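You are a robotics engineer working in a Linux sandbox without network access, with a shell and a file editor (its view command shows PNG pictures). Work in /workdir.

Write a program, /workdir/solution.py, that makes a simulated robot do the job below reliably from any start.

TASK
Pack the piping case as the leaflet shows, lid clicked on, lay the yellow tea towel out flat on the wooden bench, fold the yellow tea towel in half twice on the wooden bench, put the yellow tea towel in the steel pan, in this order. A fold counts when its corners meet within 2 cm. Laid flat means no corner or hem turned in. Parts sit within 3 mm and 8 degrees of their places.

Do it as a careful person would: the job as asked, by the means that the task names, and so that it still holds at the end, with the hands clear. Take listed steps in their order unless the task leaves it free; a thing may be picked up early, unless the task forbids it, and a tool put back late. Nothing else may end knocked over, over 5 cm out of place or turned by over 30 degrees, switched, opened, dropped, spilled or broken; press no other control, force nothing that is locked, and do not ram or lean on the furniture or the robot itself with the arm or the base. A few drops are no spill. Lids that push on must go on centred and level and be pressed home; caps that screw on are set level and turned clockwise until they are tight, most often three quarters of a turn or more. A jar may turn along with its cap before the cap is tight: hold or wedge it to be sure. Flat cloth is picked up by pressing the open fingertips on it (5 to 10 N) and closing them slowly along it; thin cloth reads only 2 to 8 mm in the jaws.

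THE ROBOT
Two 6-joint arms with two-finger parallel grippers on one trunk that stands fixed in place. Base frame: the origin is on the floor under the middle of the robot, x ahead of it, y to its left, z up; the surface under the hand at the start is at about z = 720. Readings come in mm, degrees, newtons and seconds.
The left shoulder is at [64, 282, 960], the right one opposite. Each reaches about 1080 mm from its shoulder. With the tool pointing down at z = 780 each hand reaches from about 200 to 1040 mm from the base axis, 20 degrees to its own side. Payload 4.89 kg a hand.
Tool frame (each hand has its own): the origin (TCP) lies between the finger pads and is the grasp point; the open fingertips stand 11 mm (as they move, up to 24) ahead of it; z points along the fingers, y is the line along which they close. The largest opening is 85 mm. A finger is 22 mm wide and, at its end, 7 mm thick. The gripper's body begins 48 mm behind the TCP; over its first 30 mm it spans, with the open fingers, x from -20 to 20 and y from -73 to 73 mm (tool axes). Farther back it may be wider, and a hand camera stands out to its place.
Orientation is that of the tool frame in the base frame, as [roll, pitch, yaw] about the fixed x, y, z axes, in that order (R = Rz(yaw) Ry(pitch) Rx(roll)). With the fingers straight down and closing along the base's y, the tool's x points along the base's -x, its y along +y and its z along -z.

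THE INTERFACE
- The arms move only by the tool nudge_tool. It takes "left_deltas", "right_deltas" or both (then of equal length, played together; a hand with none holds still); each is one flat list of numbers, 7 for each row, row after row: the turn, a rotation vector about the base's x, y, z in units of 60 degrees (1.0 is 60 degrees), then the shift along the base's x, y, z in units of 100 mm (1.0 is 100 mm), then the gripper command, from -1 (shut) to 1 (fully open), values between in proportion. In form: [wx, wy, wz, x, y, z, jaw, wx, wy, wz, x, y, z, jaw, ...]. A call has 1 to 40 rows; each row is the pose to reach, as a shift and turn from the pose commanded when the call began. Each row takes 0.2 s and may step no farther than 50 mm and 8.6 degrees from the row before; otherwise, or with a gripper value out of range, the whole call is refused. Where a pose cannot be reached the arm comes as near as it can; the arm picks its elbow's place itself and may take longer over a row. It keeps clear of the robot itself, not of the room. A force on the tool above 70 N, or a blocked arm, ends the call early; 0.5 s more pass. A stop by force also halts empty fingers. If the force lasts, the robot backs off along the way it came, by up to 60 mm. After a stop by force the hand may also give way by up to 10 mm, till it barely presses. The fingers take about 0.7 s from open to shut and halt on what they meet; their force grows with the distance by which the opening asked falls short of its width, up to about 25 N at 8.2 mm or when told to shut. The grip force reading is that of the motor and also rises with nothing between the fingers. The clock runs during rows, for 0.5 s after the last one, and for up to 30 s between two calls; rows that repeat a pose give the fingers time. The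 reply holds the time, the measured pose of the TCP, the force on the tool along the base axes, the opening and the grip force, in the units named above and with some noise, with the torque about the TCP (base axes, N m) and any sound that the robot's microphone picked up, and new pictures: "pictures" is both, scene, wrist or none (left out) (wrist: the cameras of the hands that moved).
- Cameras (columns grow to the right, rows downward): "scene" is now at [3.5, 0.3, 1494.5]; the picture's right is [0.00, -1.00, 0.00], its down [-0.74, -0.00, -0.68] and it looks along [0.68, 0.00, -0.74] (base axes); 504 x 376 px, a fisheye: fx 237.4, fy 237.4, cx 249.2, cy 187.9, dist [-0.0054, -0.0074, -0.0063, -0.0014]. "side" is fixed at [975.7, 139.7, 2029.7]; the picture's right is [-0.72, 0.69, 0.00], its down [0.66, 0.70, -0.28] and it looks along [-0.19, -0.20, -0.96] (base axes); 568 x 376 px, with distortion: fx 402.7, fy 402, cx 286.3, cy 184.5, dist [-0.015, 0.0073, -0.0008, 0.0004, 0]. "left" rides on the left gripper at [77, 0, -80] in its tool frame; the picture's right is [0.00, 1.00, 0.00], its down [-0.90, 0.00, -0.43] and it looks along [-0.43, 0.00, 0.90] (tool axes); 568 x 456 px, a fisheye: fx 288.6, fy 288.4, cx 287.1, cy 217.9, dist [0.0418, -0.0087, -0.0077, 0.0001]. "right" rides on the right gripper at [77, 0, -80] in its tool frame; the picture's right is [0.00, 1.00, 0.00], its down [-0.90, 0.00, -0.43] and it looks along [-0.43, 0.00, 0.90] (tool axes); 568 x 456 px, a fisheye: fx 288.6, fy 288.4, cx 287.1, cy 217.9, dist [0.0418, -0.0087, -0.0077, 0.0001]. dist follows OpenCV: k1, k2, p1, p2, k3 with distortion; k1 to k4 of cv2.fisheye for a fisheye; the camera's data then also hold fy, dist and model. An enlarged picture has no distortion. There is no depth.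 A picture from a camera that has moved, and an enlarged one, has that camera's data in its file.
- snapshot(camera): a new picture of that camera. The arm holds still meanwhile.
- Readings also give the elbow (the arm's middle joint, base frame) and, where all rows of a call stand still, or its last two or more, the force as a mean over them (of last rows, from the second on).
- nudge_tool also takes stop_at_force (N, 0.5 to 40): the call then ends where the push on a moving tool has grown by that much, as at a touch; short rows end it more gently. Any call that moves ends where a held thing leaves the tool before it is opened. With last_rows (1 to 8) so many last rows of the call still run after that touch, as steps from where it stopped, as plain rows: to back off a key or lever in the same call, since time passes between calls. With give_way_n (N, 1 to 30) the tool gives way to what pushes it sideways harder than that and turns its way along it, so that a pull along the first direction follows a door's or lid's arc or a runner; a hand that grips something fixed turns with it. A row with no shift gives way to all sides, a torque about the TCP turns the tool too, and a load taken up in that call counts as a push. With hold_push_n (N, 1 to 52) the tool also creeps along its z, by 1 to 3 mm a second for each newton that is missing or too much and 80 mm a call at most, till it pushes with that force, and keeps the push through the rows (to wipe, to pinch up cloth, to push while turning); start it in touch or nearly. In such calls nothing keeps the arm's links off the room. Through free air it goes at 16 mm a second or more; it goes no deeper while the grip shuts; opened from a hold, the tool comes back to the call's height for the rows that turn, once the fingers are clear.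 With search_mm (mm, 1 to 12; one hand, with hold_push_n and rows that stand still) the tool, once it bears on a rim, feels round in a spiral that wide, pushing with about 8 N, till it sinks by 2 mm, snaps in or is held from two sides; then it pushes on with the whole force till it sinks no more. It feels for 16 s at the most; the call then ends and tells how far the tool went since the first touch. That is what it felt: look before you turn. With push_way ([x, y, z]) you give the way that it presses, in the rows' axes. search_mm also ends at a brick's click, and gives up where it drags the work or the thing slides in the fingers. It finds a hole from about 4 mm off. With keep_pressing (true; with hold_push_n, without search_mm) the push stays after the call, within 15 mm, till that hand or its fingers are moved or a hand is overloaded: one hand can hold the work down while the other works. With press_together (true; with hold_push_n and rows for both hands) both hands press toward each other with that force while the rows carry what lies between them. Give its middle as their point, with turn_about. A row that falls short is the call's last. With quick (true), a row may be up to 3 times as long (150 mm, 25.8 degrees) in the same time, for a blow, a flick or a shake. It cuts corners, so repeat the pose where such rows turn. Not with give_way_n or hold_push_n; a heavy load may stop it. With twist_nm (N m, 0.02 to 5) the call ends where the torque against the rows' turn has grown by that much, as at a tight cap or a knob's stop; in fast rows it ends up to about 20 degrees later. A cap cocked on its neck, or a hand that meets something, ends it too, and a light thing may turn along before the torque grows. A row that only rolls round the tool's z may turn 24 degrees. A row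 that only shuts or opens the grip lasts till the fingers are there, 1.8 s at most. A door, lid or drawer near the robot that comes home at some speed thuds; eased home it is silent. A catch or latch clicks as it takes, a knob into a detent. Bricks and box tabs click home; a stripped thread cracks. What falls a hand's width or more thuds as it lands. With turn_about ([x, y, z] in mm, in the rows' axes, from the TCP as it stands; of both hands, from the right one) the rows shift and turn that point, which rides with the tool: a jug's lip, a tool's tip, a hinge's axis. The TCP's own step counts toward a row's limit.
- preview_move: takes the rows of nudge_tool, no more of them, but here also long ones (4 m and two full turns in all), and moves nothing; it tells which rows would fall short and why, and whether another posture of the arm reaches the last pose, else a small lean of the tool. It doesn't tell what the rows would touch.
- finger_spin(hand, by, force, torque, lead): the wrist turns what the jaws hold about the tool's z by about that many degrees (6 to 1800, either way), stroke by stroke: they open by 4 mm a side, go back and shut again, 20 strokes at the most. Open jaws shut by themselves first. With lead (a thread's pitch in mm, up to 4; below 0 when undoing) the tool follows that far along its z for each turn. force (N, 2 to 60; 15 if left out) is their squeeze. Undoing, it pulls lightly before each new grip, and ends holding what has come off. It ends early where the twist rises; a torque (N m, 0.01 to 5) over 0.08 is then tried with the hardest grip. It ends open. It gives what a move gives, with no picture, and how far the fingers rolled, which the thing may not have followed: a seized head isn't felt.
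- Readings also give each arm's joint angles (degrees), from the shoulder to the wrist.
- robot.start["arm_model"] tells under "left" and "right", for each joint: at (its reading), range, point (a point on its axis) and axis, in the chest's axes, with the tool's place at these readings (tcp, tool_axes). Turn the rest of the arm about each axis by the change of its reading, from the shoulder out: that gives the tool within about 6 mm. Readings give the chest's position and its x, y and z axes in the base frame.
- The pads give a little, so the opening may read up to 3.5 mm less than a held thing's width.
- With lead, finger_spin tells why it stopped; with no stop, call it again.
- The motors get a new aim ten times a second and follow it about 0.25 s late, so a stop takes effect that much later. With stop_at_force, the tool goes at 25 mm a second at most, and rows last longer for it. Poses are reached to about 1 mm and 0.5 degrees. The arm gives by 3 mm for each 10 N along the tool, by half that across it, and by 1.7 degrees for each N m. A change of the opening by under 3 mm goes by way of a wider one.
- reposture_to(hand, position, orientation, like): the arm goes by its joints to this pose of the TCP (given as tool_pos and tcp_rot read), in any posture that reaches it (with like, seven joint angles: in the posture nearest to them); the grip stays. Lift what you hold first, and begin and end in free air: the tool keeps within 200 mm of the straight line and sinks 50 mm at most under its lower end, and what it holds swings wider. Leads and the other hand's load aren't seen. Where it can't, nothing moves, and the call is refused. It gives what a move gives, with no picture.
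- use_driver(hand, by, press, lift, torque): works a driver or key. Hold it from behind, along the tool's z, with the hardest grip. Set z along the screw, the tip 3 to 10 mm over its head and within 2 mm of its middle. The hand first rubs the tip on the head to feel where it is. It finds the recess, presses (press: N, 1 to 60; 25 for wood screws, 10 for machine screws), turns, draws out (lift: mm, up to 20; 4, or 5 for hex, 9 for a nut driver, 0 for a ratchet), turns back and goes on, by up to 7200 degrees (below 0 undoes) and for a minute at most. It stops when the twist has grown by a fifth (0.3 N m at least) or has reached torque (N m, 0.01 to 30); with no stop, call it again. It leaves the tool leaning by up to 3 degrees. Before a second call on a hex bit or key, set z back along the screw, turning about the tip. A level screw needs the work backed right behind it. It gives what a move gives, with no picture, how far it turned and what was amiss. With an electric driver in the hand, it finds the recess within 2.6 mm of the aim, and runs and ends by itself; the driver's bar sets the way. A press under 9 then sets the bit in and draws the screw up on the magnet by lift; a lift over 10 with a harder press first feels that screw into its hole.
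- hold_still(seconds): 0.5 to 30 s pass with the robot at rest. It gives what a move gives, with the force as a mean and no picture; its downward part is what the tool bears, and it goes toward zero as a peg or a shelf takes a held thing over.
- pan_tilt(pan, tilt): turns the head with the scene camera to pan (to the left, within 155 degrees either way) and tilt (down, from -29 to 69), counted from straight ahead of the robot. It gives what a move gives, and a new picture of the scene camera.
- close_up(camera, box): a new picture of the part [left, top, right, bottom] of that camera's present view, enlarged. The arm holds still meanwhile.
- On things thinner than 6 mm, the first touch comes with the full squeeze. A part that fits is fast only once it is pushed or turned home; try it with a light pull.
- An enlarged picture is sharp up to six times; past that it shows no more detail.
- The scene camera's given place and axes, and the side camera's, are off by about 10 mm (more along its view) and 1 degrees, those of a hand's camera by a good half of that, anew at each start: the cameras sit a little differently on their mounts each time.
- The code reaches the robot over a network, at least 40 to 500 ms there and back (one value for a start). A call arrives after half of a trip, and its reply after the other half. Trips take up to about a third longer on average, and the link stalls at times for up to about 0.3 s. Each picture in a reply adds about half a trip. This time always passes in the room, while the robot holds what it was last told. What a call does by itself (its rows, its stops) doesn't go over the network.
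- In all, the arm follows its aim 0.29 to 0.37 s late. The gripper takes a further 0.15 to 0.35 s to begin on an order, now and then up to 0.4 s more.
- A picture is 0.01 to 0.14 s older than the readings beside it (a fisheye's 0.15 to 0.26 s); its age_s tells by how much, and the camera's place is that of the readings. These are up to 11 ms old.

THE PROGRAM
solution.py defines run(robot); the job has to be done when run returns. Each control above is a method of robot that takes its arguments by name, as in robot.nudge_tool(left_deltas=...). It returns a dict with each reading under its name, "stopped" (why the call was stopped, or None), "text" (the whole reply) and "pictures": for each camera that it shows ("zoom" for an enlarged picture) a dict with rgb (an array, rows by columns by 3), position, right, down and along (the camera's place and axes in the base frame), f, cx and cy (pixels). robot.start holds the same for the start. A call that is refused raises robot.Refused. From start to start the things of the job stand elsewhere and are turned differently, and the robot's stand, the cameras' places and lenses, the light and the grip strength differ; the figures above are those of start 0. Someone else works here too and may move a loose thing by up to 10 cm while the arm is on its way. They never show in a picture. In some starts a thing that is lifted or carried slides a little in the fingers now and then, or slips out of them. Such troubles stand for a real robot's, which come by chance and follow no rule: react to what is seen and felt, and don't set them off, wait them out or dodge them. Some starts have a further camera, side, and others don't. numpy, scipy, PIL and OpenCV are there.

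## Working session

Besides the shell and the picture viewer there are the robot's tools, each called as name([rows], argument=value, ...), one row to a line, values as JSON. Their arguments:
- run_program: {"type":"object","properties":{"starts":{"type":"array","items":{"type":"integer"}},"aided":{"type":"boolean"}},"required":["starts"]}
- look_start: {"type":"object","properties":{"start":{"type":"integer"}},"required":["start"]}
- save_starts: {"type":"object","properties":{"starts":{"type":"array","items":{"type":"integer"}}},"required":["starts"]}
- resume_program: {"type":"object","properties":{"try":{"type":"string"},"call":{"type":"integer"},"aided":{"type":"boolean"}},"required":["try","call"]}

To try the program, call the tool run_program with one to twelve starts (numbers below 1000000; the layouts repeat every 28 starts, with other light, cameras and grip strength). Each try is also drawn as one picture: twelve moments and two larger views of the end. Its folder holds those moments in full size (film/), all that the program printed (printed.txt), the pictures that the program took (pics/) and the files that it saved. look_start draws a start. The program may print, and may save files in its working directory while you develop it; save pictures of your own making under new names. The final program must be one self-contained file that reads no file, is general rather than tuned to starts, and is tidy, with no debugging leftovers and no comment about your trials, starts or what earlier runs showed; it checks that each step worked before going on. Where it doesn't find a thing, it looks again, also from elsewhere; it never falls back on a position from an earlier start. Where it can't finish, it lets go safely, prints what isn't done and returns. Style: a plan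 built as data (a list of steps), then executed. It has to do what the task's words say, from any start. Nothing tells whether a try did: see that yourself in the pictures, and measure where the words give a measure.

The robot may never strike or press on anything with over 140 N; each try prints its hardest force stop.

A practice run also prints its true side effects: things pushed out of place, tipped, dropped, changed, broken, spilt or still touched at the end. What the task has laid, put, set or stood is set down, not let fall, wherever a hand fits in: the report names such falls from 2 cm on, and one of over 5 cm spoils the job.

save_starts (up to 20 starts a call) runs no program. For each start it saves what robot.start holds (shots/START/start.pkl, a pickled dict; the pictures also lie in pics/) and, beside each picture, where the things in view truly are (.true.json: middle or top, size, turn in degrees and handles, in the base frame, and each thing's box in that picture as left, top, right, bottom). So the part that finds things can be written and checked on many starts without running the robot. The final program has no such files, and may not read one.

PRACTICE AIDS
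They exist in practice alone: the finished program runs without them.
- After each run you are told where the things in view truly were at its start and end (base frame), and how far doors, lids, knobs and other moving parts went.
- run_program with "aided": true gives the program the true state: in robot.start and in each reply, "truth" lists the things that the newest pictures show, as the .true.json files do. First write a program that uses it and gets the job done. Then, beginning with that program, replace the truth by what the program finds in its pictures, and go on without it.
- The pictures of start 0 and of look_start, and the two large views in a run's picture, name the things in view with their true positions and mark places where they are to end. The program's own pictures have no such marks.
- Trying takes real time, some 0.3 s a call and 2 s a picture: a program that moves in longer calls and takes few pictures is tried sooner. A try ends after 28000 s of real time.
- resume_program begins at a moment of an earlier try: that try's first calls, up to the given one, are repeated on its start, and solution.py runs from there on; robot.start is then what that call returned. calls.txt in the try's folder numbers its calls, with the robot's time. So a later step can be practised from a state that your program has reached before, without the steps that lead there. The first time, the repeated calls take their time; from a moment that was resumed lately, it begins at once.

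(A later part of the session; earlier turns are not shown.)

run_program(starts=[138,139,140,142,144,147,149,153,154,158,161,165], aided=true)

```text
start 138: the program ran to its end; ended at 1135 s after 446 calls; force stops 0; side effects: purple tip is still touched; picture: runs/030_start138/film.png
truly, at the start (base frame, mm): piping case middle [383.0, -38.0, 736.0], turned 91.0 degrees; red piping tip middle [563.0, -362.0, 741.0], turned 63.0 degrees; orange piping tip middle [357.0, -227.0, 741.0], turned -93.0 degrees; yellow piping tip middle [646.0, -217.0, 749.0], turned -57.0 degrees; green piping tip middle [412.0, -172.0, 741.0], turned 101.0 degrees; teal piping tip middle [359.0, -375.0, 741.0], turned 100.0 degrees; blue piping tip middle [624.0, -304.0, 741.0], turned 32.0 degrees; purple piping tip middle [415.0, -226.0, 741.0], turned -62.0 degrees; pink piping tip middle [293.0, -170.0, 741.0], turned -102.0 degrees; brown piping tip middle [535.0, -188.0, 749.0], turned 12.0 degrees; case lid middle [648.0, -80.0, 769.0], turned 102.0 degrees; yellow tea towel middle [557.0, -526.0, 743.0], its own corners [[559.0, -478.0, 721.0], [468.0, -553.0, 724.0], [482.0, -558.0, 764.0], [696.0, -448.0, 721.0]], 26% lying open; wooden bench top [621.0, -490.0, 720.0], turned 90.0 degrees; towel pan top [475.0, -818.0, 724.0], turned -93.0 degrees; black pastry board middle [588.0, -155.0, 724.0], turned -90.0 degrees
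truly, at the end (base frame, mm): piping case middle [384.0, -37.0, 736.0], turned 91.0 degrees; red piping tip middle [409.0, -93.0, 755.0], turned 124.0 degrees; orange piping tip middle [458.0, -212.0, 730.0], turned 18.0 degrees; yellow piping tip middle [646.0, -217.0, 749.0], turned -57.0 degrees; green piping tip middle [439.0, -160.0, 741.0], turned 112.0 degrees; teal piping tip middle [362.0, -114.0, 755.0], turned 91.0 degrees; blue piping tip middle [361.0, -75.0, 755.0], turned 93.0 degrees; purple piping tip middle [381.0, -627.0, 861.0], turned -167.0 degrees; pink piping tip middle [293.0, -170.0, 741.0], turned -102.0 degrees; brown piping tip middle [594.0, -185.0, 749.0], turned 15.0 degrees; case lid middle [384.0, -37.0, 768.0], turned 91.0 degrees; yellow tea towel middle [372.0, -438.0, 750.0], its own corners [[390.0, -633.0, 872.0], [325.0, -340.0, 721.0], [378.0, -260.0, 729.0], [316.0, -425.0, 721.0]], 29% lying open; wooden bench top [621.0, -490.0, 720.0], turned 90.0 degrees; towel pan top [475.0, -818.0, 724.0], turned -93.0 degrees; steel pan middle [475.0, -818.0, 740.0], turned -93.0 degrees; black pastry board middle [588.0, -155.0, 724.0], turned -90.0 degrees
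TIMEUP

start 139: the program ran to its end; ended at 1458 s after 554 calls; force stops 0; side effects: none; picture: runs/030_start139/film.png
truly, at the start (base frame, mm): piping case middle [388.0, -55.0, 736.0], turned -90.0 degrees; red piping tip middle [550.0, 42.0, 749.0], turned 50.0 degrees; orange piping tip middle [480.0, -33.0, 749.0], turned 178.0 degrees; yellow piping tip middle [564.0, -105.0, 749.0], turned -84.0 degrees; green piping tip middle [492.0, -235.0, 741.0], turned -87.0 degrees; teal piping tip middle [536.0, 161.0, 741.0], turned 66.0 degrees; blue piping tip middle [295.0, -51.0, 741.0], turned -125.0 degrees; purple piping tip middle [429.0, -257.0, 741.0], turned 66.0 degrees; pink piping tip middle [599.0, 135.0, 741.0], turned 36.0 degrees; brown piping tip middle [604.0, -220.0, 741.0], turned -127.0 degrees; case lid middle [649.0, -40.0, 769.0], turned -90.0 degrees; yellow tea towel middle [499.0, -405.0, 742.0], its own corners [[460.0, -381.0, 721.0], [432.0, -475.0, 742.0], [474.0, -500.0, 744.0], [600.0, -319.0, 721.0]], 27% lying open; wooden bench top [621.0, -390.0, 720.0], turned 90.0 degrees; towel pan top [560.0, -777.0, 724.0], turned -81.0 degrees; black pastry board middle [589.0, -40.0, 724.0], turned -90.0 degrees; piping case leaflet middle [841.0, -257.0, 853.0], turned -88.0 degrees
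truly, at the end (base frame, mm): piping case middle [387.0, -55.0, 736.0], turned -90.0 degrees; red piping tip middle [550.0, 42.0, 749.0], turned 50.0 degrees; orange piping tip middle [502.0, 6.0, 749.0], turned 170.0 degrees; yellow piping tip middle [565.0, -105.0, 749.0], turned -85.0 degrees; green piping tip middle [362.0, -112.0, 755.0], turned -53.0 degrees; teal piping tip middle [536.0, 161.0, 741.0], turned 66.0 degrees; blue piping tip middle [295.0, -51.0, 741.0], turned -125.0 degrees; purple piping tip middle [410.0, -56.0, 755.0], turned 140.0 degrees; pink piping tip middle [599.0, 135.0, 741.0], turned 36.0 degrees; brown piping tip middle [410.0, -131.0, 755.0], turned -82.0 degrees; case lid middle [387.0, -55.0, 768.0], turned -90.0 degrees; yellow tea towel middle [502.0, -431.0, 724.0], its own corners [[680.0, -571.0, 721.0], [317.0, -599.0, 734.0], [297.0, -289.0, 721.0], [701.0, -268.0, 721.0]], 89% lying open; wooden bench top [621.0, -390.0, 720.0], turned 90.0 degrees; towel pan top [560.0, -777.0, 724.0], turned -81.0 degrees
Could not put the towel in the pan: the towel's corners do not meet.
Could not lay the towel out flat: the towel does not lie flat.
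Not done: lay the towel out flat; fold the towel in half; fold the towel in half again; put the towel in the pan.

start 140: the program ran to its end; ended at 1536 s after 563 calls; force stops 0; side effects: none; picture: runs/030_start140/film.png
truly, at the start (base frame, mm): piping case middle [588.0, 245.0, 736.0], turned -90.0 degrees; red piping tip middle [707.0, 393.0, 741.0], turned -164.0 degrees; orange piping tip middle [564.0, 24.0, 741.0], turned -38.0 degrees; yellow piping tip middle [498.0, 287.0, 741.0], turned 143.0 degrees; green piping tip middle [792.0, 435.0, 741.0], turned -49.0 degrees; teal piping tip middle [606.0, 85.0, 741.0], turned -19.0 degrees; blue piping tip middle [749.0, 293.0, 749.0], turned 7.0 degrees; purple piping tip middle [741.0, 67.0, 741.0], turned 118.0 degrees; pink piping tip middle [758.0, 413.0, 730.0], turned -162.0 degrees; brown piping tip middle [534.0, 405.0, 741.0], turned 171.0 degrees; case lid middle [848.0, 245.0, 769.0], turned -90.0 degrees; yellow tea towel middle [749.0, -59.0, 742.0], its own corners [[742.0, -10.0, 721.0], [664.0, -95.0, 721.0], [774.0, -170.0, 721.0], [873.0, 30.0, 721.0]], 29% lying open; wooden bench top [821.0, -90.0, 720.0], turned 90.0 degrees; towel pan top [668.0, -402.0, 724.0], turned -80.0 degrees; black pastry board middle [788.0, 245.0, 724.0], turned -90.0 degrees; steel pan middle [668.0, -402.0, 740.0], turned -80.0 degrees
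truly, at the end (base frame, mm): piping case middle [589.0, 244.0, 736.0], turned -91.0 degrees; red piping tip middle [707.0, 393.0, 741.0], turned -164.0 degrees; orange piping tip middle [565.0, 263.0, 755.0], turned -68.0 degrees; yellow piping tip middle [498.0, 287.0, 741.0], turned 143.0 degrees; green piping tip middle [792.0, 435.0, 741.0], turned -49.0 degrees; teal piping tip middle [614.0, 319.0, 755.0], turned -51.0 degrees; blue piping tip middle [749.0, 293.0, 749.0], turned 7.0 degrees; purple piping tip middle [613.0, 244.0, 755.0], turned 117.0 degrees; pink piping tip middle [758.0, 413.0, 730.0], turned -162.0 degrees; brown piping tip middle [534.0, 405.0, 741.0], turned 171.0 degrees; case lid middle [589.0, 244.0, 768.0], turned -91.0 degrees; yellow tea towel middle [699.0, -102.0, 735.0], its own corners [[711.0, -123.0, 731.0], [819.0, -97.0, 721.0], [754.0, -135.0, 721.0], [495.0, -109.0, 721.0]], 38% lying open; wooden bench top [821.0, -90.0, 720.0], turned 90.0 degrees; towel pan top [668.0, -402.0, 724.0], turned -80.0 degrees; steel pan middle [668.0, -402.0, 740.0], turned -80.0 degrees
Could not put the towel in the pan: the fingers do not get hold of all layers.
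TIMEUP

start 142: the program ran to its end; ended at 1371 s after 609 calls; force stops 0; side effects: pastry towel on the floor; tip lid broken; picture: runs/030_start142/film.png
truly, at the start (base frame, mm): piping case middle [558.0, -117.0, 736.0], turned 93.0 degrees; red piping tip middle [678.0, 120.0, 741.0], turned -40.0 degrees; orange piping tip middle [669.0, 28.0, 749.0], turned -94.0 degrees; yellow piping tip middle [745.0, -5.0, 749.0], turned 52.0 degrees; green piping tip middle [653.0, -152.0, 741.0], turned -164.0 degrees; teal piping tip middle [533.0, 101.0, 741.0], turned 174.0 degrees; blue piping tip middle [807.0, -208.0, 741.0], turned -76.0 degrees; purple piping tip middle [723.0, -89.0, 749.0], turned -84.0 degrees; pink piping tip middle [744.0, 111.0, 730.0], turned -133.0 degrees; brown piping tip middle [650.0, -267.0, 741.0], turned -143.0 degrees; case lid middle [848.0, -55.0, 769.0], turned -90.0 degrees; yellow tea towel middle [772.0, -401.0, 743.0], its own corners [[751.0, -364.0, 721.0], [698.0, -465.0, 738.0], [742.0, -535.0, 726.0], [879.0, -314.0, 721.0]], 28% lying open; wooden bench top [821.0, -390.0, 720.0], turned 90.0 degrees; towel pan top [707.0, -715.0, 724.0], turned -75.0 degrees; black pastry board middle [788.0, -55.0, 724.0], turned -90.0 degrees; steel pan middle [707.0, -715.0, 740.0], turned -75.0 degrees
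truly, at the end (base frame, mm): piping case middle [557.0, -117.0, 736.0], turned 93.0 degrees; red piping tip middle [678.0, 120.0, 741.0], turned -40.0 degrees; orange piping tip middle [669.0, 28.0, 749.0], turned -94.0 degrees; yellow piping tip middle [745.0, -5.0, 749.0], turned 52.0 degrees; green piping tip middle [653.0, -152.0, 741.0], turned -164.0 degrees; teal piping tip middle [533.0, 101.0, 741.0], turned 174.0 degrees; blue piping tip middle [535.0, -156.0, 755.0], turned -27.0 degrees; purple piping tip middle [723.0, -89.0, 749.0], turned -84.0 degrees; pink piping tip middle [744.0, 111.0, 730.0], turned -133.0 degrees; brown piping tip middle [528.0, -42.0, 755.0], turned -89.0 degrees; case lid middle [-8386.0, -4753.0, -60016.0], turned 164.0 degrees; yellow tea towel middle [430.0, -266.0, 12.0], its own corners [[542.0, -151.0, 1.0], [427.0, -451.0, 3.0], [547.0, -204.0, 1.0], [263.0, -100.0, 10.0]], 39% lying open; wooden bench top [821.0, -390.0, 720.0], turned 90.0 degrees; towel pan top [707.0, -715.0, 724.0], turned -75.0 degrees
Could not click the lid on: the left hand has no clear way.
Could not lay the towel out flat: the towel does not lie flat.
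Not done: click the lid on; lay the towel out flat; fold the towel in half; fold the towel in half again; put the towel in the pan.

start 144: the program ran to its end; ended at 1639 s after 625 calls; force stops 0; side effects: none; picture: runs/030_start144/film.png
truly, at the start (base frame, mm): piping case middle [646.0, 86.0, 736.0], turned -90.0 degrees; red piping tip middle [782.0, 313.0, 730.0], turned 1.0 degrees; orange piping tip middle [551.0, 174.0, 741.0], turned -168.0 degrees; yellow piping tip middle [740.0, -34.0, 741.0], turned 122.0 degrees; green piping tip middle [922.0, 46.0, 749.0], turned 164.0 degrees; teal piping tip middle [861.0, -31.0, 730.0], turned -131.0 degrees; blue piping tip middle [711.0, 303.0, 741.0], turned 145.0 degrees; purple piping tip middle [618.0, 289.0, 741.0], turned 83.0 degrees; pink piping tip middle [790.0, 41.0, 749.0], turned -66.0 degrees; brown piping tip middle [911.0, 354.0, 741.0], turned -13.0 degrees; case lid middle [907.0, 203.0, 769.0], turned 84.0 degrees; yellow tea towel middle [727.0, -215.0, 743.0], its own corners [[729.0, -173.0, 721.0], [638.0, -241.0, 731.0], [694.0, -360.0, 721.0], [866.0, -149.0, 722.0]], 27% lying open; wooden bench top [871.0, -190.0, 720.0], turned 90.0 degrees; towel pan top [809.0, -516.0, 724.0], turned -107.0 degrees; black pastry board middle [838.0, 145.0, 724.0], turned -90.0 degrees; steel pan middle [809.0, -516.0, 740.0], turned -107.0 degrees
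truly, at the end (base frame, mm): piping case middle [646.0, 86.0, 736.0], turned -89.0 degrees; red piping tip middle [782.0, 313.0, 730.0], turned 1.0 degrees; orange piping tip middle [551.0, 174.0, 741.0], turned -168.0 degrees; yellow piping tip middle [622.0, 66.0, 755.0], turned 179.0 degrees; green piping tip middle [623.0, 29.0, 755.0], turned 89.0 degrees; teal piping tip middle [669.0, 162.0, 755.0], turned 168.0 degrees; blue piping tip middle [711.0, 303.0, 741.0], turned 145.0 degrees; purple piping tip middle [618.0, 289.0, 741.0], turned 83.0 degrees; pink piping tip middle [671.0, 48.0, 755.0], turned -109.0 degrees; brown piping tip middle [911.0, 354.0, 741.0], turned -13.0 degrees; case lid middle [646.0, 86.0, 768.0], turned 91.0 degrees; yellow tea towel middle [758.0, -194.0, 721.0], its own corners [[962.0, -39.0, 721.0], [550.0, -37.0, 721.0], [550.0, -353.0, 721.0], [967.0, -351.0, 723.0]], 100% lying open; wooden bench top [871.0, -190.0, 720.0], turned 90.0 degrees; towel pan top [809.0, -516.0, 724.0], turned -107.0 degrees; piping case leaflet middle [1093.0, -78.0, 853.0], turned -89.0 degrees
Could not fold the towel in half again: a pose was out of reach.
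Could not fold the towel in half again: a pose was out of reach.
TIMEUP

start 147: the program ran to its end; ended at 1563 s after 545 calls; force stops 0; side effects: pastry towel is still touched; picture: runs/030_start147/film.png
truly, at the start (base frame, mm): piping case middle [384.0, 94.0, 736.0], turned -45.0 degrees; red piping tip middle [550.0, 46.0, 741.0], turned 122.0 degrees; orange piping tip middle [549.0, -49.0, 741.0], turned 161.0 degrees; yellow piping tip middle [784.0, 122.0, 741.0], turned 123.0 degrees; green piping tip middle [614.0, 383.0, 741.0], turned 114.0 degrees; teal piping tip middle [316.0, 29.0, 741.0], turned -18.0 degrees; blue piping tip middle [525.0, 114.0, 749.0], turned -160.0 degrees; purple piping tip middle [309.0, 240.0, 741.0], turned -135.0 degrees; pink piping tip middle [448.0, 151.0, 749.0], turned -62.0 degrees; brown piping tip middle [355.0, 358.0, 741.0], turned 42.0 degrees; case lid middle [544.0, 294.0, 769.0], turned 128.0 degrees; yellow tea towel middle [695.0, -73.0, 743.0], its own corners [[652.0, -63.0, 721.0], [694.0, -167.0, 735.0], [763.0, -167.0, 750.0], [693.0, 59.0, 723.0]], 24% lying open; wooden bench top [785.0, 22.0, 720.0], turned 135.0 degrees; towel pan top [938.0, -255.0, 724.0], turned -73.0 degrees; piping case leaflet middle [855.0, 242.0, 853.0], turned -45.0 degrees; steel pan middle [938.0, -255.0, 740.0], turned -73.0 degrees
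truly, at the end (base frame, mm): piping case middle [384.0, 93.0, 736.0], turned -44.0 degrees; red piping tip middle [327.0, 117.0, 755.0], turned 118.0 degrees; orange piping tip middle [353.0, 90.0, 755.0], turned 153.0 degrees; yellow piping tip middle [381.0, 63.0, 755.0], turned 115.0 degrees; green piping tip middle [614.0, 383.0, 741.0], turned 114.0 degrees; teal piping tip middle [316.0, 29.0, 741.0], turned -18.0 degrees; blue piping tip middle [525.0, 114.0, 749.0], turned -160.0 degrees; purple piping tip middle [309.0, 240.0, 741.0], turned -135.0 degrees; pink piping tip middle [448.0, 151.0, 749.0], turned -62.0 degrees; brown piping tip middle [355.0, 358.0, 741.0], turned 42.0 degrees; case lid middle [384.0, 93.0, 768.0], turned 136.0 degrees; yellow tea towel middle [700.0, -211.0, 751.0], its own corners [[557.0, -79.0, 724.0], [662.0, -251.0, 721.0], [847.0, -377.0, 862.0], [579.0, -166.0, 721.0]], 33% lying open; wooden bench top [785.0, 22.0, 720.0], turned 135.0 degrees; towel pan top [938.0, -255.0, 724.0], turned -73.0 degrees; steel pan middle [938.0, -255.0, 740.0], turned -73.0 degrees; black pastry board middle [525.0, 235.0, 724.0], turned -45.0 degrees
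Could not put the towel in the pan: the towel's corners do not meet.
TIMEUP

start 149: the program ran to its end; ended at 1970 s after 668 calls; force stops 18, the hardest at 98 N; side effects: none; picture: runs/030_start149/film.png
truly, at the start (base frame, mm): piping case middle [363.0, 556.0, 736.0], turned -93.0 degrees; red piping tip middle [489.0, 695.0, 741.0], turned -57.0 degrees; orange piping tip middle [585.0, 731.0, 741.0], turned -12.0 degrees; yellow piping tip middle [558.0, 627.0, 749.0], turned -124.0 degrees; green piping tip middle [507.0, 644.0, 749.0], turned -120.0 degrees; teal piping tip middle [415.0, 344.0, 741.0], turned -115.0 degrees; blue piping tip middle [743.0, 613.0, 741.0], turned 36.0 degrees; purple piping tip middle [485.0, 384.0, 741.0], turned -154.0 degrees; pink piping tip middle [560.0, 580.0, 749.0], turned 101.0 degrees; brown piping tip middle [646.0, 321.0, 741.0], turned 56.0 degrees; case lid middle [648.0, 545.0, 769.0], turned -90.0 degrees; yellow tea towel middle [542.0, 222.0, 742.0], its own corners [[541.0, 271.0, 721.0], [456.0, 205.0, 745.0], [460.0, 97.0, 722.0], [695.0, 274.0, 721.0]], 29% lying open; wooden bench top [620.0, 210.0, 720.0], turned 90.0 degrees; towel pan top [494.0, -127.0, 724.0], turned -61.0 degrees; black pastry board middle [588.0, 545.0, 724.0], turned -90.0 degrees; steel pan middle [494.0, -127.0, 740.0], turned -61.0 degrees
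truly, at the end (base frame, mm): piping case middle [363.0, 553.0, 736.0], turned -93.0 degrees; red piping tip middle [489.0, 695.0, 741.0], turned -57.0 degrees; orange piping tip middle [585.0, 731.0, 741.0], turned -12.0 degrees; yellow piping tip middle [558.0, 627.0, 749.0], turned -124.0 degrees; green piping tip middle [507.0, 644.0, 749.0], turned -120.0 degrees; teal piping tip middle [415.0, 344.0, 741.0], turned -115.0 degrees; blue piping tip middle [743.0, 613.0, 741.0], turned 36.0 degrees; purple piping tip middle [485.0, 384.0, 741.0], turned -154.0 degrees; pink piping tip middle [560.0, 580.0, 749.0], turned 101.0 degrees; brown piping tip middle [383.0, 476.0, 755.0], turned -107.0 degrees; case lid middle [648.0, 545.0, 769.0], turned -90.0 degrees; yellow tea towel middle [700.0, 90.0, 736.0], its own corners [[735.0, 42.0, 721.0], [692.0, 247.0, 727.0], [641.0, 116.0, 733.0], [805.0, -69.0, 721.0]], 34% lying open; wooden bench top [620.0, 210.0, 720.0], turned 90.0 degrees; towel pan top [494.0, -127.0, 724.0], turned -61.0 degrees; piping case leaflet middle [917.0, 194.0, 855.0], turned -90.0 degrees; soup kettle middle [1212.0, 600.0, 1030.0], turned 90.0 degrees
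Could not put the purple tip on its peg: the purple tip is not on its peg.
TIMEUP

start 153: the program ran to its end; ended at 1607 s after 613 calls; force stops 0; side effects: pastry towel is still touched; picture: runs/030_start153/film.png
truly, at the start (base frame, mm): piping case middle [552.0, 223.0, 736.0], turned -90.0 degrees; red piping tip middle [757.0, 361.0, 741.0], turned 2.0 degrees; orange piping tip middle [826.0, 347.0, 741.0], turned -91.0 degrees; yellow piping tip middle [762.0, 127.0, 749.0], turned -27.0 degrees; green piping tip middle [697.0, -25.0, 741.0], turned 30.0 degrees; teal piping tip middle [679.0, 133.0, 749.0], turned 14.0 degrees; blue piping tip middle [736.0, 350.0, 730.0], turned 66.0 degrees; purple piping tip middle [693.0, 369.0, 741.0], turned 104.0 degrees; pink piping tip middle [827.0, 39.0, 741.0], turned 30.0 degrees; brown piping tip middle [694.0, 210.0, 749.0], turned -112.0 degrees; case lid middle [848.0, 195.0, 769.0], turned -90.0 degrees; yellow tea towel middle [781.0, -98.0, 744.0], its own corners [[773.0, -57.0, 722.0], [696.0, -143.0, 722.0], [718.0, -148.0, 773.0], [906.0, -3.0, 721.0]], 25% lying open; wooden bench top [820.0, -140.0, 720.0], turned 90.0 degrees; towel pan top [787.0, -484.0, 724.0], turned -76.0 degrees; black pastry board middle [788.0, 195.0, 724.0], turned -90.0 degrees; steel pan middle [787.0, -484.0, 740.0], turned -76.0 degrees
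truly, at the end (base frame, mm): piping case middle [550.0, 222.0, 736.0], turned -90.0 degrees; red piping tip middle [757.0, 361.0, 741.0], turned 2.0 degrees; orange piping tip middle [826.0, 347.0, 741.0], turned -91.0 degrees; yellow piping tip middle [762.0, 127.0, 749.0], turned -27.0 degrees; green piping tip middle [526.0, 165.0, 755.0], turned 112.0 degrees; teal piping tip middle [679.0, 133.0, 749.0], turned 14.0 degrees; blue piping tip middle [736.0, 350.0, 730.0], turned 66.0 degrees; purple piping tip middle [693.0, 369.0, 741.0], turned 104.0 degrees; pink piping tip middle [574.0, 184.0, 755.0], turned 14.0 degrees; brown piping tip middle [694.0, 210.0, 749.0], turned -112.0 degrees; case lid middle [550.0, 222.0, 768.0], turned -91.0 degrees; yellow tea towel middle [600.0, -285.0, 754.0], its own corners [[628.0, -232.0, 742.0], [592.0, -436.0, 807.0], [623.0, -296.0, 755.0], [545.0, -113.0, 721.0]], 35% lying open; wooden bench top [820.0, -140.0, 720.0], turned 90.0 degrees; towel pan top [787.0, -484.0, 724.0], turned -76.0 degrees; steel pan middle [787.0, -484.0, 740.0], turned -76.0 degrees; black pastry board middle [788.0, 195.0, 724.0], turned -90.0 degrees
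Could not put the towel in the pan: once more, for practice.
Could not fold the towel in half again: the towel's corners do not meet.
TIMEUP

start 154: the program ran to its end; ended at 1726 s after 658 calls; force stops 0; side effects: pastry towel is still touched; picture: runs/030_start154/film.png
truly, at the start (base frame, mm): piping case middle [590.0, 357.0, 736.0], turned -88.0 degrees; red piping tip middle [804.0, 390.0, 749.0], turned 30.0 degrees; orange piping tip middle [690.0, 250.0, 741.0], turned 124.0 degrees; yellow piping tip middle [818.0, 462.0, 741.0], turned -116.0 degrees; green piping tip middle [765.0, 93.0, 741.0], turned 6.0 degrees; teal piping tip middle [622.0, 219.0, 741.0], turned -168.0 degrees; blue piping tip middle [719.0, 354.0, 749.0], turned -62.0 degrees; purple piping tip middle [908.0, 82.0, 741.0], turned -144.0 degrees; pink piping tip middle [878.0, 496.0, 741.0], turned -158.0 degrees; brown piping tip middle [668.0, 94.0, 741.0], turned 110.0 degrees; case lid middle [898.0, 295.0, 769.0], turned -90.0 degrees; yellow tea towel middle [735.0, -45.0, 741.0], its own corners [[728.0, 5.0, 721.0], [642.0, -45.0, 734.0], [649.0, -168.0, 721.0], [871.0, 18.0, 721.0]], 32% lying open; wooden bench top [870.0, -40.0, 720.0], turned 90.0 degrees; towel pan top [727.0, -358.0, 724.0], turned -58.0 degrees; steel pan middle [727.0, -358.0, 740.0], turned -58.0 degrees; black pastry board middle [838.0, 295.0, 724.0], turned -90.0 degrees
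truly, at the end (base frame, mm): piping case middle [590.0, 357.0, 736.0], turned -88.0 degrees; red piping tip middle [804.0, 390.0, 749.0], turned 30.0 degrees; orange piping tip middle [667.0, 298.0, 730.0], turned 14.0 degrees; yellow piping tip middle [818.0, 462.0, 741.0], turned -116.0 degrees; green piping tip middle [569.0, 299.0, 755.0], turned -37.0 degrees; teal piping tip middle [611.0, 234.0, 741.0], turned -156.0 degrees; blue piping tip middle [719.0, 354.0, 749.0], turned -62.0 degrees; purple piping tip middle [615.0, 357.0, 755.0], turned 173.0 degrees; pink piping tip middle [878.0, 496.0, 741.0], turned -158.0 degrees; brown piping tip middle [617.0, 282.0, 755.0], turned 67.0 degrees; case lid middle [590.0, 357.0, 768.0], turned -88.0 degrees; yellow tea towel middle [649.0, -175.0, 755.0], its own corners [[714.0, 50.0, 727.0], [625.0, -188.0, 721.0], [635.0, -348.0, 865.0], [611.0, -72.0, 721.0]], 33% lying open; wooden bench top [870.0, -40.0, 720.0], turned 90.0 degrees; towel pan top [727.0, -358.0, 724.0], turned -58.0 degrees; steel pan middle [727.0, -358.0, 740.0], turned -58.0 degrees; black pastry board middle [838.0, 295.0, 724.0], turned -90.0 degrees
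Could not put the towel in the pan: once more, for practice.
Could not fold the towel in half again: the towel's corners do not meet.
TIMEUP

start 158: the program ran to its end; ended at 1470 s after 611 calls; force stops 0; side effects: none; picture: runs/030_start158/film.png
truly, at the start (base frame, mm): piping case middle [639.0, 245.0, 736.0], turned -93.0 degrees; red piping tip middle [785.0, 194.0, 749.0], turned 37.0 degrees; orange piping tip middle [909.0, 413.0, 730.0], turned -147.0 degrees; yellow piping tip middle [827.0, 53.0, 741.0], turned -90.0 degrees; green piping tip middle [683.0, 29.0, 741.0], turned -76.0 degrees; teal piping tip middle [543.0, 300.0, 741.0], turned 8.0 degrees; blue piping tip middle [973.0, 403.0, 741.0], turned 59.0 degrees; purple piping tip middle [738.0, 458.0, 741.0], turned -38.0 degrees; pink piping tip middle [814.0, 277.0, 749.0], turned -61.0 degrees; brown piping tip middle [814.0, 409.0, 730.0], turned 25.0 degrees; case lid middle [933.0, 188.0, 768.0], turned -92.0 degrees; yellow tea towel middle [757.0, -163.0, 742.0], its own corners [[755.0, -124.0, 721.0], [675.0, -199.0, 731.0], [696.0, -234.0, 728.0], [874.0, -67.0, 721.0]], 26% lying open; wooden bench top [871.0, -90.0, 720.0], turned 90.0 degrees; towel pan top [885.0, -371.0, 724.0], turned -70.0 degrees; steel pan middle [885.0, -371.0, 740.0], turned -70.0 degrees; black pastry board middle [838.0, 245.0, 724.0], turned -90.0 degrees
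truly, at the end (base frame, mm): piping case middle [639.0, 245.0, 736.0], turned -93.0 degrees; red piping tip middle [785.0, 194.0, 749.0], turned 37.0 degrees; orange piping tip middle [909.0, 413.0, 730.0], turned -147.0 degrees; yellow piping tip middle [614.0, 228.0, 755.0], turned -40.0 degrees; green piping tip middle [612.0, 189.0, 755.0], turned -110.0 degrees; teal piping tip middle [543.0, 300.0, 741.0], turned 8.0 degrees; blue piping tip middle [973.0, 403.0, 741.0], turned 59.0 degrees; purple piping tip middle [738.0, 458.0, 741.0], turned -38.0 degrees; pink piping tip middle [814.0, 277.0, 749.0], turned -61.0 degrees; brown piping tip middle [814.0, 409.0, 730.0], turned 25.0 degrees; case lid middle [639.0, 245.0, 768.0], turned -93.0 degrees; yellow tea towel middle [750.0, -49.0, 722.0], its own corners [[543.0, -204.0, 721.0], [950.0, -199.0, 729.0], [959.0, 84.0, 722.0], [547.0, 112.0, 721.0]], 97% lying open; wooden bench top [871.0, -90.0, 720.0], turned 90.0 degrees; towel pan top [885.0, -371.0, 724.0], turned -70.0 degrees
Could not lay the towel out flat: the towel does not lie flat.
Not done: lay the towel out flat; fold the towel in half; fold the towel in half again; put the towel in the pan.

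start 161: the program ran to its end; ended at 1684 s after 650 calls; force stops 0; side effects: none; picture: runs/030_start161/film.png
truly, at the start (base frame, mm): piping case middle [317.0, 524.0, 736.0], turned -38.0 degrees; red piping tip middle [384.0, 873.0, 741.0], turned 14.0 degrees; orange piping tip middle [364.0, 582.0, 732.0], turned 131.0 degrees; yellow piping tip middle [298.0, 794.0, 741.0], turned -103.0 degrees; green piping tip middle [227.0, 698.0, 741.0], turned 79.0 degrees; teal piping tip middle [361.0, 733.0, 749.0], turned 166.0 degrees; blue piping tip middle [435.0, 583.0, 749.0], turned 156.0 degrees; purple piping tip middle [469.0, 460.0, 741.0], turned -85.0 degrees; pink piping tip middle [428.0, 656.0, 749.0], turned 159.0 degrees; brown piping tip middle [602.0, 594.0, 741.0], turned 84.0 degrees; case lid middle [515.0, 767.0, 769.0], turned 148.0 degrees; yellow tea towel middle [620.0, 364.0, 742.0], its own corners [[586.0, 408.0, 721.0], [579.0, 283.0, 721.0], [599.0, 290.0, 766.0], [668.0, 500.0, 721.0]], 25% lying open; wooden bench top [750.0, 481.0, 720.0], turned 135.0 degrees; towel pan top [983.0, 268.0, 724.0], turned -23.0 degrees
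truly, at the end (base frame, mm): piping case middle [317.0, 524.0, 736.0], turned -38.0 degrees; red piping tip middle [384.0, 873.0, 741.0], turned 14.0 degrees; orange piping tip middle [364.0, 582.0, 732.0], turned 130.0 degrees; yellow piping tip middle [298.0, 794.0, 741.0], turned -103.0 degrees; green piping tip middle [227.0, 698.0, 741.0], turned 79.0 degrees; teal piping tip middle [361.0, 733.0, 749.0], turned 166.0 degrees; blue piping tip middle [435.0, 583.0, 749.0], turned 156.0 degrees; purple piping tip middle [332.0, 543.0, 755.0], turned -101.0 degrees; pink piping tip middle [428.0, 656.0, 749.0], turned 159.0 degrees; brown piping tip middle [392.0, 496.0, 755.0], turned 65.0 degrees; case lid middle [515.0, 767.0, 769.0], turned 148.0 degrees; yellow tea towel middle [747.0, 373.0, 736.0], its own corners [[761.0, 333.0, 721.0], [723.0, 187.0, 721.0], [702.0, 259.0, 728.0], [807.0, 573.0, 721.0]], 33% lying open; wooden bench top [750.0, 481.0, 720.0], turned 135.0 degrees; towel pan top [983.0, 268.0, 724.0], turned -23.0 degrees; black pastry board middle [482.0, 694.0, 724.0], turned -49.0 degrees
Could not click the lid on: the lid is not on the case.
Could not lay the towel out flat: the towel does not lie flat.
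Not done: click the lid on; lay the towel out flat; fold the towel in half; fold the towel in half again; put the towel in the pan.

start 165: the program ran to its end; ended at 1141 s after 474 calls; force stops 0; side effects: none; picture: runs/030_start165/film.png
truly, at the start (base frame, mm): piping case middle [475.0, 453.0, 736.0], turned -81.0 degrees; red piping tip middle [527.0, 660.0, 741.0], turned 124.0 degrees; orange piping tip middle [606.0, 417.0, 749.0], turned -84.0 degrees; yellow piping tip middle [616.0, 532.0, 749.0], turned -115.0 degrees; green piping tip middle [647.0, 475.0, 749.0], turned -63.0 degrees; teal piping tip middle [513.0, 604.0, 741.0], turned 75.0 degrees; blue piping tip middle [698.0, 626.0, 741.0], turned -3.0 degrees; purple piping tip middle [634.0, 259.0, 741.0], turned 164.0 degrees; pink piping tip middle [781.0, 256.0, 741.0], turned 107.0 degrees; brown piping tip middle [628.0, 585.0, 741.0], turned 141.0 degrees; case lid middle [748.0, 445.0, 769.0], turned -90.0 degrees; yellow tea towel middle [650.0, 132.0, 743.0], its own corners [[653.0, 179.0, 721.0], [560.0, 88.0, 721.0], [599.0, 26.0, 732.0], [794.0, 207.0, 721.0]], 27% lying open; wooden bench top [721.0, 110.0, 720.0], turned 90.0 degrees; towel pan top [613.0, -229.0, 724.0], turned -65.0 degrees; black pastry board middle [688.0, 445.0, 724.0], turned -90.0 degrees; steel pan middle [613.0, -229.0, 740.0], turned -65.0 degrees
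truly, at the end (base frame, mm): piping case middle [476.0, 453.0, 736.0], turned -80.0 degrees; red piping tip middle [527.0, 660.0, 741.0], turned 124.0 degrees; orange piping tip middle [606.0, 417.0, 749.0], turned -84.0 degrees; yellow piping tip middle [616.0, 532.0, 749.0], turned -115.0 degrees; green piping tip middle [647.0, 475.0, 749.0], turned -63.0 degrees; teal piping tip middle [513.0, 604.0, 741.0], turned 75.0 degrees; blue piping tip middle [698.0, 626.0, 741.0], turned -3.0 degrees; purple piping tip middle [499.0, 457.0, 755.0], turned 179.0 degrees; pink piping tip middle [506.0, 420.0, 755.0], turned 177.0 degrees; brown piping tip middle [628.0, 585.0, 741.0], turned 141.0 degrees; case lid middle [476.0, 453.0, 768.0], turned -80.0 degrees; yellow tea towel middle [618.0, -227.0, 730.0], its own corners [[512.0, -189.0, 725.0], [526.0, -203.0, 731.0], [525.0, -192.0, 743.0], [511.0, -191.0, 729.0]], 26% lying open; wooden bench top [721.0, 110.0, 720.0], turned 90.0 degrees; towel pan top [613.0, -229.0, 724.0], turned -65.0 degrees
The job is done.
```

```bash
cd /workdir; cat /tmp/kinall.txt | grep -v " OK " ; grep -c OK /tmp/kinall.txt; grep -v " OK " /tmp/kinallL.txt; grep -c OK /tmp/kinallL.txt; cat src/h_case.py | sed -n 10,330p
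```

```text
27
27

@dataclass
class Carry:
    """One pick and place of a tip: the tool's pose at the pick, and the spot for it unless it goes on its peg."""

    cost: float
    hand: str
    grip: Pose
    spot: np.ndarray = None
    lean: float = None
    yaws: tuple = tuple(range(0, 360, 15))


def upright_lean(held):
    """The tool's lean at which a tip, given in the tool's frame, is upright."""
    return math.degrees(math.atan2(-held.r[0, 2], -held.r[2, 2]))


def tip_spheres(held):
    return [(*held.advanced(along).p, radius) for along, radius in ((9, 14), (22, 11), (35, 8))]


class Packer:
    """Puts the tips on their pegs."""

    GRIP_OPENING, RELEASE_OPENING, HOVER = 37.0, 32.0, 48.0
    STEEPEST_LEANS = (-72.0, 36.0)

    def __init__(self, rig, scene, uncover):
        self.rig, self.scene, self.things, self.uncover = rig, scene, scene.things, uncover
        self.failed_grips, self.barred_grips = [], []

    # ---- planning

    def rate(self, hand, tools, opening, ignore):
        """A cost for going straight down to each of these tool poses; infinite where the arm cannot."""
        rig, arm = self.rig, self.rig.arms[hand]
        joints, fits, _ = arm.solve(*stacked(tools))
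        fits &= arm.fits([tool.shifted(UP * (self.HOVER + 6)) for tool in tools])
        costs, usable = np.full(len(tools), np.inf), np.flatnonzero(fits)
        if len(usable):
            gaps = np.min([rig.clearance(hand, [tools[k].shifted(UP * lift) for k in usable], opening, ignore=ignore)
                           for lift in (0, 12, 28, self.HOVER)], 0)
            strain = 0.04 * np.abs(joints[usable, 5]) + 0.6 * np.maximum(25 - joints[usable, 2], 0)
            costs[usable] = np.where(gaps > 1.0, 4 * np.maximum(10 - gaps, 0) + strain, np.inf)
        return costs

    def grips(self, tip):
        """Tool poses that close on the straight part of a tip, with the fingertips just clear of the ground."""
        ground, found = tip.corners()[:, 2].min(), []
        if tilt_of(tip.axis) < 30:
            ways = [(yaw, lean, 0) for yaw in range(0, 360, 15) for lean in (0, -10, 10, -20, 20, -30, 30, -40, -50)]
            ways += [(yaw, lean, 9) for yaw, lean, _ in ways if lean <= -30]
        else:
            ways = [(bearing(tip.axis) + flip, lean, 0) for flip in (0, 180) for lean in range(-72, 37, 6)]
        for yaw, lean, higher in ways:
            axes = pointing_down(yaw, lean)
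            across = abs(axes[:, 0] @ tip.axis)
            middle = tip.pose.advanced(11 + 4 * across).p
            end = middle + axes[:, 2] * (8 - 3 * across)
            end[2] = max(end[2], ground + 2.8 + 11 * abs(axes[2, 0]) + higher)
            found.append((Pose(end, axes).advanced(-finger_reach(2 * tip.radius)), abs(lean) + 2 * higher))
        return found

    def best_grips(self, hand, colour, ignore):
        """For each way of holding the tip, named by its upright lean, the cheapest (cost, tool pose)."""
        tip, best = self.things[colour], {}
        tools, leans = zip(*self.grips(tip))
        under = ("bench", self.scene.support(tip.middle))
        for tool, lean, cost in zip(tools, leans, self.rate(hand, tools, self.GRIP_OPENING, (colour, *under, *ignore))):
            cost += 0.5 * lean + 0.03 * np.linalg.norm(turn_between(self.rig.pose(hand).r, tool.r))
            cost += sum(max(60 - 1.5 * np.linalg.norm(turn_between(failed, tool.r)), 0) for failed in self.failed_grips)
            if any(np.linalg.norm(turn_between(barred, tool.r)) < 20 for barred in self.barred_grips):
                continue
            key = round(upright_lean(tool.inverse().carrying(tip.pose)))
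            if cost < best.get(key, (np.inf,))[0]:
                best[key] = (cost, tool)
        return best

    def seating(self, hand, colour, held):
        """The cheapest (cost, tool pose) that puts a held tip on its peg."""
        seat, peg = self.scene.seat(colour), PEGS[self.scene.pegs[colour]]
        axes = [pointing_down(bearing(seat.r[:, 0]) + yaw, upright_lean(held)) for yaw in range(0, 360, 10)]
        tools = [Pose(seat.p - r @ held.p, r) for r in axes]
        costs = self.rate(hand, tools, self.RELEASE_OPENING, (colour, peg, "case"))
        costs += [0.03 * np.linalg.norm(turn_between(self.rig.pose(hand).r, r)) for r in axes]
        costs[self.rig.clearance(hand, tools, self.RELEASE_OPENING, ignore=(colour, peg)) < -1.5] = np.inf
        return costs.min(), tools[int(np.argmin(costs))]

    def setting_down(self, hand, colour, held, spots, lean, yaws):
        """The cheapest (cost, tool pose, spot) that sets a held tip down on one of these spots."""
        options = []
        for yaw in yaws:
            axes = pointing_down(yaw, lean)
            tip = piping_tip(Pose(np.zeros(3), axes).carrying(held))
            offset = at_height(tip.middle, tip.corners()[:, 2].min())
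            options += [(Pose(spot - offset, axes), spot) for spot in spots]
        costs = self.rate(hand, [tool for tool, _ in options], self.GRIP_OPENING + 8, (colour, "bench"))
        costs += [dist(spot, self.things[colour].middle) / 25 if colour in self.things else 0 for _, spot in options]
        return (costs.min(), *options[int(np.argmin(costs))])

    def free_spots(self, colour, hands):
        """Clear places on the bench over which one of these hands can point straight down, nearest to the case first."""
        spots = self.scene.area(45.0).points().reshape(-1, 3) * [1, 1, 0] + UP * self.scene.floor
        free = self.scene.on_bench(70)(spots)
        for name, thing in self.things.items():
            free &= (name == colour) | (thing.plan_distance(spots) > 48)
        spots = spots[free]
        tools = [Pose(spot + UP * 26, pointing_down(0)) for spot in spots]
        easy = np.any([self.rig.arms[hand].solve(*stacked(tools))[0][:, 2] > 30 for hand in hands], 0)
        return sorted(spots[easy], key=lambda spot: dist(spot, self.scene.case.p))[:24]

    def plan(self, colour, aside_from=None):
        """The next carry for this tip: on to its peg, else stood up on the bench, else laid where it can be stood up."""
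        tip = self.things[colour]
        upright = Pose(np.array([0, 0, finger_reach(24) + 3]), pointing_down(0))
        seaters = [hand for hand in HANDS if np.isfinite(self.seating(hand, colour, upright)[0])]
        spots = self.free_spots(colour, seaters) if seaters else []
        spots = [spot for spot in spots if aside_from is None or dist(spot, aside_from) > 120]
        for ignore in ((), ("towel",)):
            grips = [(hand, lean, cost, tool, tool.inverse().carrying(tip.pose))
                     for hand in HANDS for lean, (cost, tool) in self.best_grips(hand, colour, ignore).items()]
            direct, stood, laid = [], [], []
            for hand, lean, cost, tool, held in grips:
                if -55 < lean <= self.STEEPEST_LEANS[1] and aside_from is None:
                    direct.append(Carry(cost + self.seating(hand, colour, held)[0], hand, tool))
            if any(np.isfinite(carry.cost) for carry in direct):
                return min(direct, key=lambda carry: carry.cost)
            for hand, lean, cost, tool, held in grips if spots else []:
                steepest = float(np.clip(lean, *self.STEEPEST_LEANS))
                if abs(lean - steepest) <= 16:
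                    more, _, spot = self.setting_down(hand, colour, held, spots, steepest, range(0, 360, 30))
                    stood.append(Carry(cost + more + 2 * abs(lean - steepest), hand, tool, spot, steepest))
                elif abs(tool.r[2, 0]) < 0.8:
                    as_picked = math.degrees(math.asin(-tool.r[2, 0]))
                    nose_toward_arm = bearing(tip.middle - self.rig.arms[hand].base) + (0 if lean < 0 else 180)
                    yaws = tuple(nose_toward_arm + np.array([0, 25, -25, 50, -50]))
                    more, _, spot = self.setting_down(hand, colour, held, spots, as_picked, yaws)
                    laid.append(Carry(cost + more, hand, tool, spot, as_picked, yaws))
            for carries in (stood, laid):
                if any(np.isfinite(carry.cost) for carry in carries):
                    return min(carries, key=lambda carry: carry.cost)
        return None

    def plan_clearing(self, colour):
        """A neighbour that keeps the hands from this tip, and the carry that takes it aside."""
        tip = self.things[colour]
        others = [name for name in self.scene.loose_colours() if name != colour and name in self.things]
        for name in sorted(others, key=lambda name: dist(self.things[name].middle, tip.middle)):
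            carry = dist(self.things[name].middle, tip.middle) < 110 and self.plan(name, aside_from=tip.middle)
            if carry:
                return name, carry
        raise Blocked(f"no hand can get at the {colour} tip")

    # ---- looking

    def sight_tip(self, view, colour, search):
        """Measures a loose tip in a close picture, and tells how far it is from where it was thought to be."""
        scene, known = self.scene, self.things[colour]
        nearby = [name for name in ("lid", "leaflet", *COLOURS, *PEGS) if name != colour and name in self.things
                  and dist(self.things[name].pose.p, view.pose.p) < dist(known.pose.p, view.pose.p)]
        views = scene.without([view], *nearby, margin=0.5)
        tip, quality = scene.measure_tip(views, colour, known.middle, search, known)
        if quality < 0.42:
            del self.things[colour]
            raise Missed(f"the {colour} tip is not where it was")
        mismatches = scene.mismatches(views, tip) or {colour: 0.0}
        likeliest = min(mismatches, key=mismatches.get)
        if mismatches[colour] > mismatches[likeliest] + 1.5:
            self.things[colour], self.things[likeliest] = self.things.get(likeliest), tip
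            if self.things[colour] is None:
                del self.things[colour]
            raise Missed(f"the tip taken for the {colour} one is {likeliest}")
        self.things[colour] = tip
        return dist(tip.middle, known.middle) + 20 * dist(tip.axis, known.axis)

    def locate_tip(self, colour):
        for search in (self.scene.look_again, functools.partial(self.scene.look_again, 70, closely=True), self.uncover):
            if colour not in self.things:
                search()
        if colour not in self.things:
            raise Missed(f"the {colour} tip is not in sight")
        view = self.rig.look_at(self.things[colour].middle, 190.0)
        if view:
            self.sight_tip(view, colour, 24.0)

    def tip_in_hand(self, hand, picture, held, trust):
        """Where the tip sits in the fingers: as thought, unless another place fits the picture better by `trust`."""
        tool, view = self.rig.pose(hand), self.rig.view_of(hand, picture, masked=False)
        if self.rig.width(hand) < 8:
            raise Dropped("the tip has left the fingers")

        def posed(values):
            axes = rotation([0, values[3], 0]) @ held.r
            return Pose(held.advanced(10).p + values[:3] - axes[:, 2] * 10, axes)

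        fits = [fit_outline([view], lambda v: [piping_tip(tool.carrying(posed(v)), v[4]).corners()], [0, 0, 0, 0, 5.3],
                            np.array([2.0 * free, 0.4, 2.0 * free, 2.5 * free, 0.7]), reaches, 1.5, tolerance=0.6)
                for free, reaches in ((0.01, (1.5,)), (1.0, (4, 2, 1.5)), (1.6, (8, 5, 3, 1.5)))]
        log('  inhand',*[(np.round(f.values[:4],1).tolist(),round(f.agreement,2)) for f in fits])
        return posed(fits[int(np.argmax([fits[0].agreement + trust, fits[1].agreement, fits[2].agreement - 0.05]))].values)

    def is_seated(self, view, colour):
        """Whether a close picture shows this tip upright on its peg."""
        seat = self.scene.seat(colour)
        fit = fit_outline([view], lambda v: [piping_tip(Pose(seat.p, rotation([v[0], v[1], 0])), v[2]).corners()[24:]],
                          [0, 0, 5.3], np.array([5.0, 5.0, 0.7]), (3, 1.5), 1.5, tolerance=0.7)
        log('  seated',colour,np.round(fit.values,1),round(fit.agreement,2),round(fit.coverage,2))
        return fit.agreement > 0.36 and np.hypot(*fit.values[:2]) < 14

    def is_on_peg(self, colour):
        """Looks from aslant whether a tip that was lost from sight is on its peg after all."""
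        seat = self.scene.seat(colour)
        view = self.rig.look_at(seat.advanced(25).p, 170.0, slant=24.0)
        if view is None or not self.is_seated(view, colour):
            return False
        nose = np.vstack([seat.to_base(circle(3.0, z, 6)) for z in (30, 35, 40)])
        return view.sample(self.scene.tinted(view, colour), view.project(nose)).mean() > 0.5

    def note_packed(self, colour):
        self.things[colour] = piping_tip(self.scene.seat(colour))
        self.scene.packed.append(colour)

    # ---- handling

    def pick(self, colour, carry):
        """Takes the tip and tells where it is in the tool's frame."""
        rig, hand, grip = self.rig, carry.hand, carry.grip
        before = self.things[colour]
        rig.travel(hand, grip.shifted(UP * self.HOVER), opening=self.GRIP_OPENING, settle=1, ignore=("towel", colour))
        if self.sight_tip(rig.look(hand), colour, 10.0) > 9:
            raise Missed(f"the {colour} tip has moved")
        grip = grip.shifted((self.things[colour].middle - before.middle) * [1, 1, 0])
        self.failed_grips.append(grip.r)
        rig.move({hand: [grip.shifted(UP * 38)]})
        rig.move({hand: [grip]}, speed=5.0, stop_at_force=5.0)
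        if rig.pose(hand).p[2] > grip.p[2] + 5:
            raise Missed(f"the hand met something beside the {colour} tip")
        rig.jaws([hand], 26.0, over=2)
        rig.jaws([hand], 0.0, over=1, wait=2)
        if not 17 < rig.width(hand) < 28:
            raise Missed(f"the {colour} tip is not in the fingers")
        self.failed_grips.pop()
        carry.grip = rig.pose(hand)
        held = carry.grip.inverse().carrying(self.things.pop(colour).pose)
        axis = unit(held.r[:, 2] * [1, 0, 1])
        foot = held.advanced(10).p * [1, 0, 1] - axis * 10
        rig.shift(hand, UP * self.HOVER, speed=20.0)
        held = Pose(foot, np.column_stack([np.cross([0, 1, 0], axis), [0, 1, 0], axis]))
        return self.tip_in_hand(hand, rig.picture(hand), held, 0.03)

    def hover_with(self, hand, tool, held):
        """Carries the tip to above a tool pose; tells where it sits in the fingers by then, and what the camera sees."""
        rig = self.rig
        rig.travel(hand, tool.shifted(UP * self.HOVER), speed=35.0, settle=1, load=tip_spheres(held))
        picture = rig.picture(hand)
        return self.tip_in_hand(hand, picture, held, 0.2), rig.view_of(hand, picture)

    def let_go(self, hand, opening):
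        self.rig.jaws([hand], opening, over=1, wait=2)
        self.rig.shift(hand, UP * self.HOVER, speed=20.0, settle=1)

    def lower_tip(self, colour, hand, tool, held, ground):
        """Sets the held tip down under a tool pose, whatever height that takes."""
        rig = self.rig
        held, _ = self.hover_with(hand, tool, held)
        tool = tool.shifted(UP * (ground - piping_tip(tool.carrying(held)).corners()[:, 2].min()))
        rig.move({hand: [tool.shifted(UP * 10)]}, speed=20.0)
        rig.move({hand: [tool.shifted(UP * -4)]}, speed=2.0, stop_at_force=2.5)
        tip = piping_tip(rig.pose(hand).carrying(held))
        self.things[colour] = tip if tilt_of(tip.axis) > 30 else resting_tip(tip.pose.p, 0, 0, ground)
        rig.jaws([hand], 25.0, over=1, wait=2)
        self.let_go(hand, self.GRIP_OPENING + 8)

    def set_down(self, colour, carry, held):
        cost, tool, _ = self.setting_down(carry.hand, colour, held, [carry.spot], carry.lean, carry.yaws)
        if not np.isfinite(cost):
            raise Blocked(f"there is no way to set the {colour} tip down")
        self.lower_tip(colour, carry.hand, tool, held, carry.spot[2])

    def put_on_peg(self, colour, hand, held):
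        rig, scene = self.rig, self.scene
        cost, tool = self.seating(hand, colour, held)
        if not np.isfinite(cost):
            raise Blocked(f"there is no way to the {colour} peg")
        held, view = self.hover_with(hand, tool, held)
        if not scene.check_case(view.without([piping_tip(rig.pose(hand).carrying(held)).corners(2.0)])):
            raise Displaced("the case is not where it was")
        axes = pointing_down(bearing(np.cross(tool.r[:, 1], UP)), upright_lean(held))
        tool = Pose(scene.seat(colour).p - axes @ held.p, axes)
        rig.move({hand: [tool.shifted(UP * (self.HOVER - 4)), tool.shifted(UP * 24)]}, speed=12.0)
        if not rig.move({hand: [tool.shifted(UP * 6)]}, speed=5.0, stop_at_force=8.0).touched:
            rig.move({hand: [tool.shifted(UP * -8)]}, speed=1.5, stop_at_force=14.0)
        log('  short',round(rig.pose(hand).p[2] - tool.p[2],1))
        if rig.pose(hand).p[2] > tool.p[2] + 5.5:
            raise Missed(f"the {colour} tip does not go on to its peg")
        self.let_go(hand, self.RELEASE_OPENING)
        if not self.is_seated(rig.look(hand), colour):
            raise Missed(f"the {colour} tip is not on its peg")
        self.note_packed(colour)

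    def back_off(self, colour, carry, held):
        """Leaves the hand empty and clear; a tip that it still holds goes back to where it came from."""
        rig, hand = self.rig, carry.hand
        rise = UP * max(self.scene.floor + 85 - rig.pose(hand).p[2], 0)
        if held is not None and not rig.is_empty(hand) and rig.width(hand) > 8:
            rig.shift(hand, rise, speed=20.0)
            self.lower_tip(colour, hand, carry.grip, held, self.scene.ground(carry.grip.carrying(held).p))
        else:
            rig.jaws([hand], max(rig.opening[hand], self.RELEASE_OPENING), wait=2)
            rig.shift(hand, rise, speed=20.0)

    def pack_tip(self, wanted):
        self.failed_grips, self.barred_grips = [], []
        for attempt in range(10):
            colour, carry, held = wanted, None, None
            try:
                if attempt and colour not in self.things and self.is_on_peg(colour):
                    return self.note_packed(colour)
                self.locate_tip(colour)
                carry = self.plan(colour)
```

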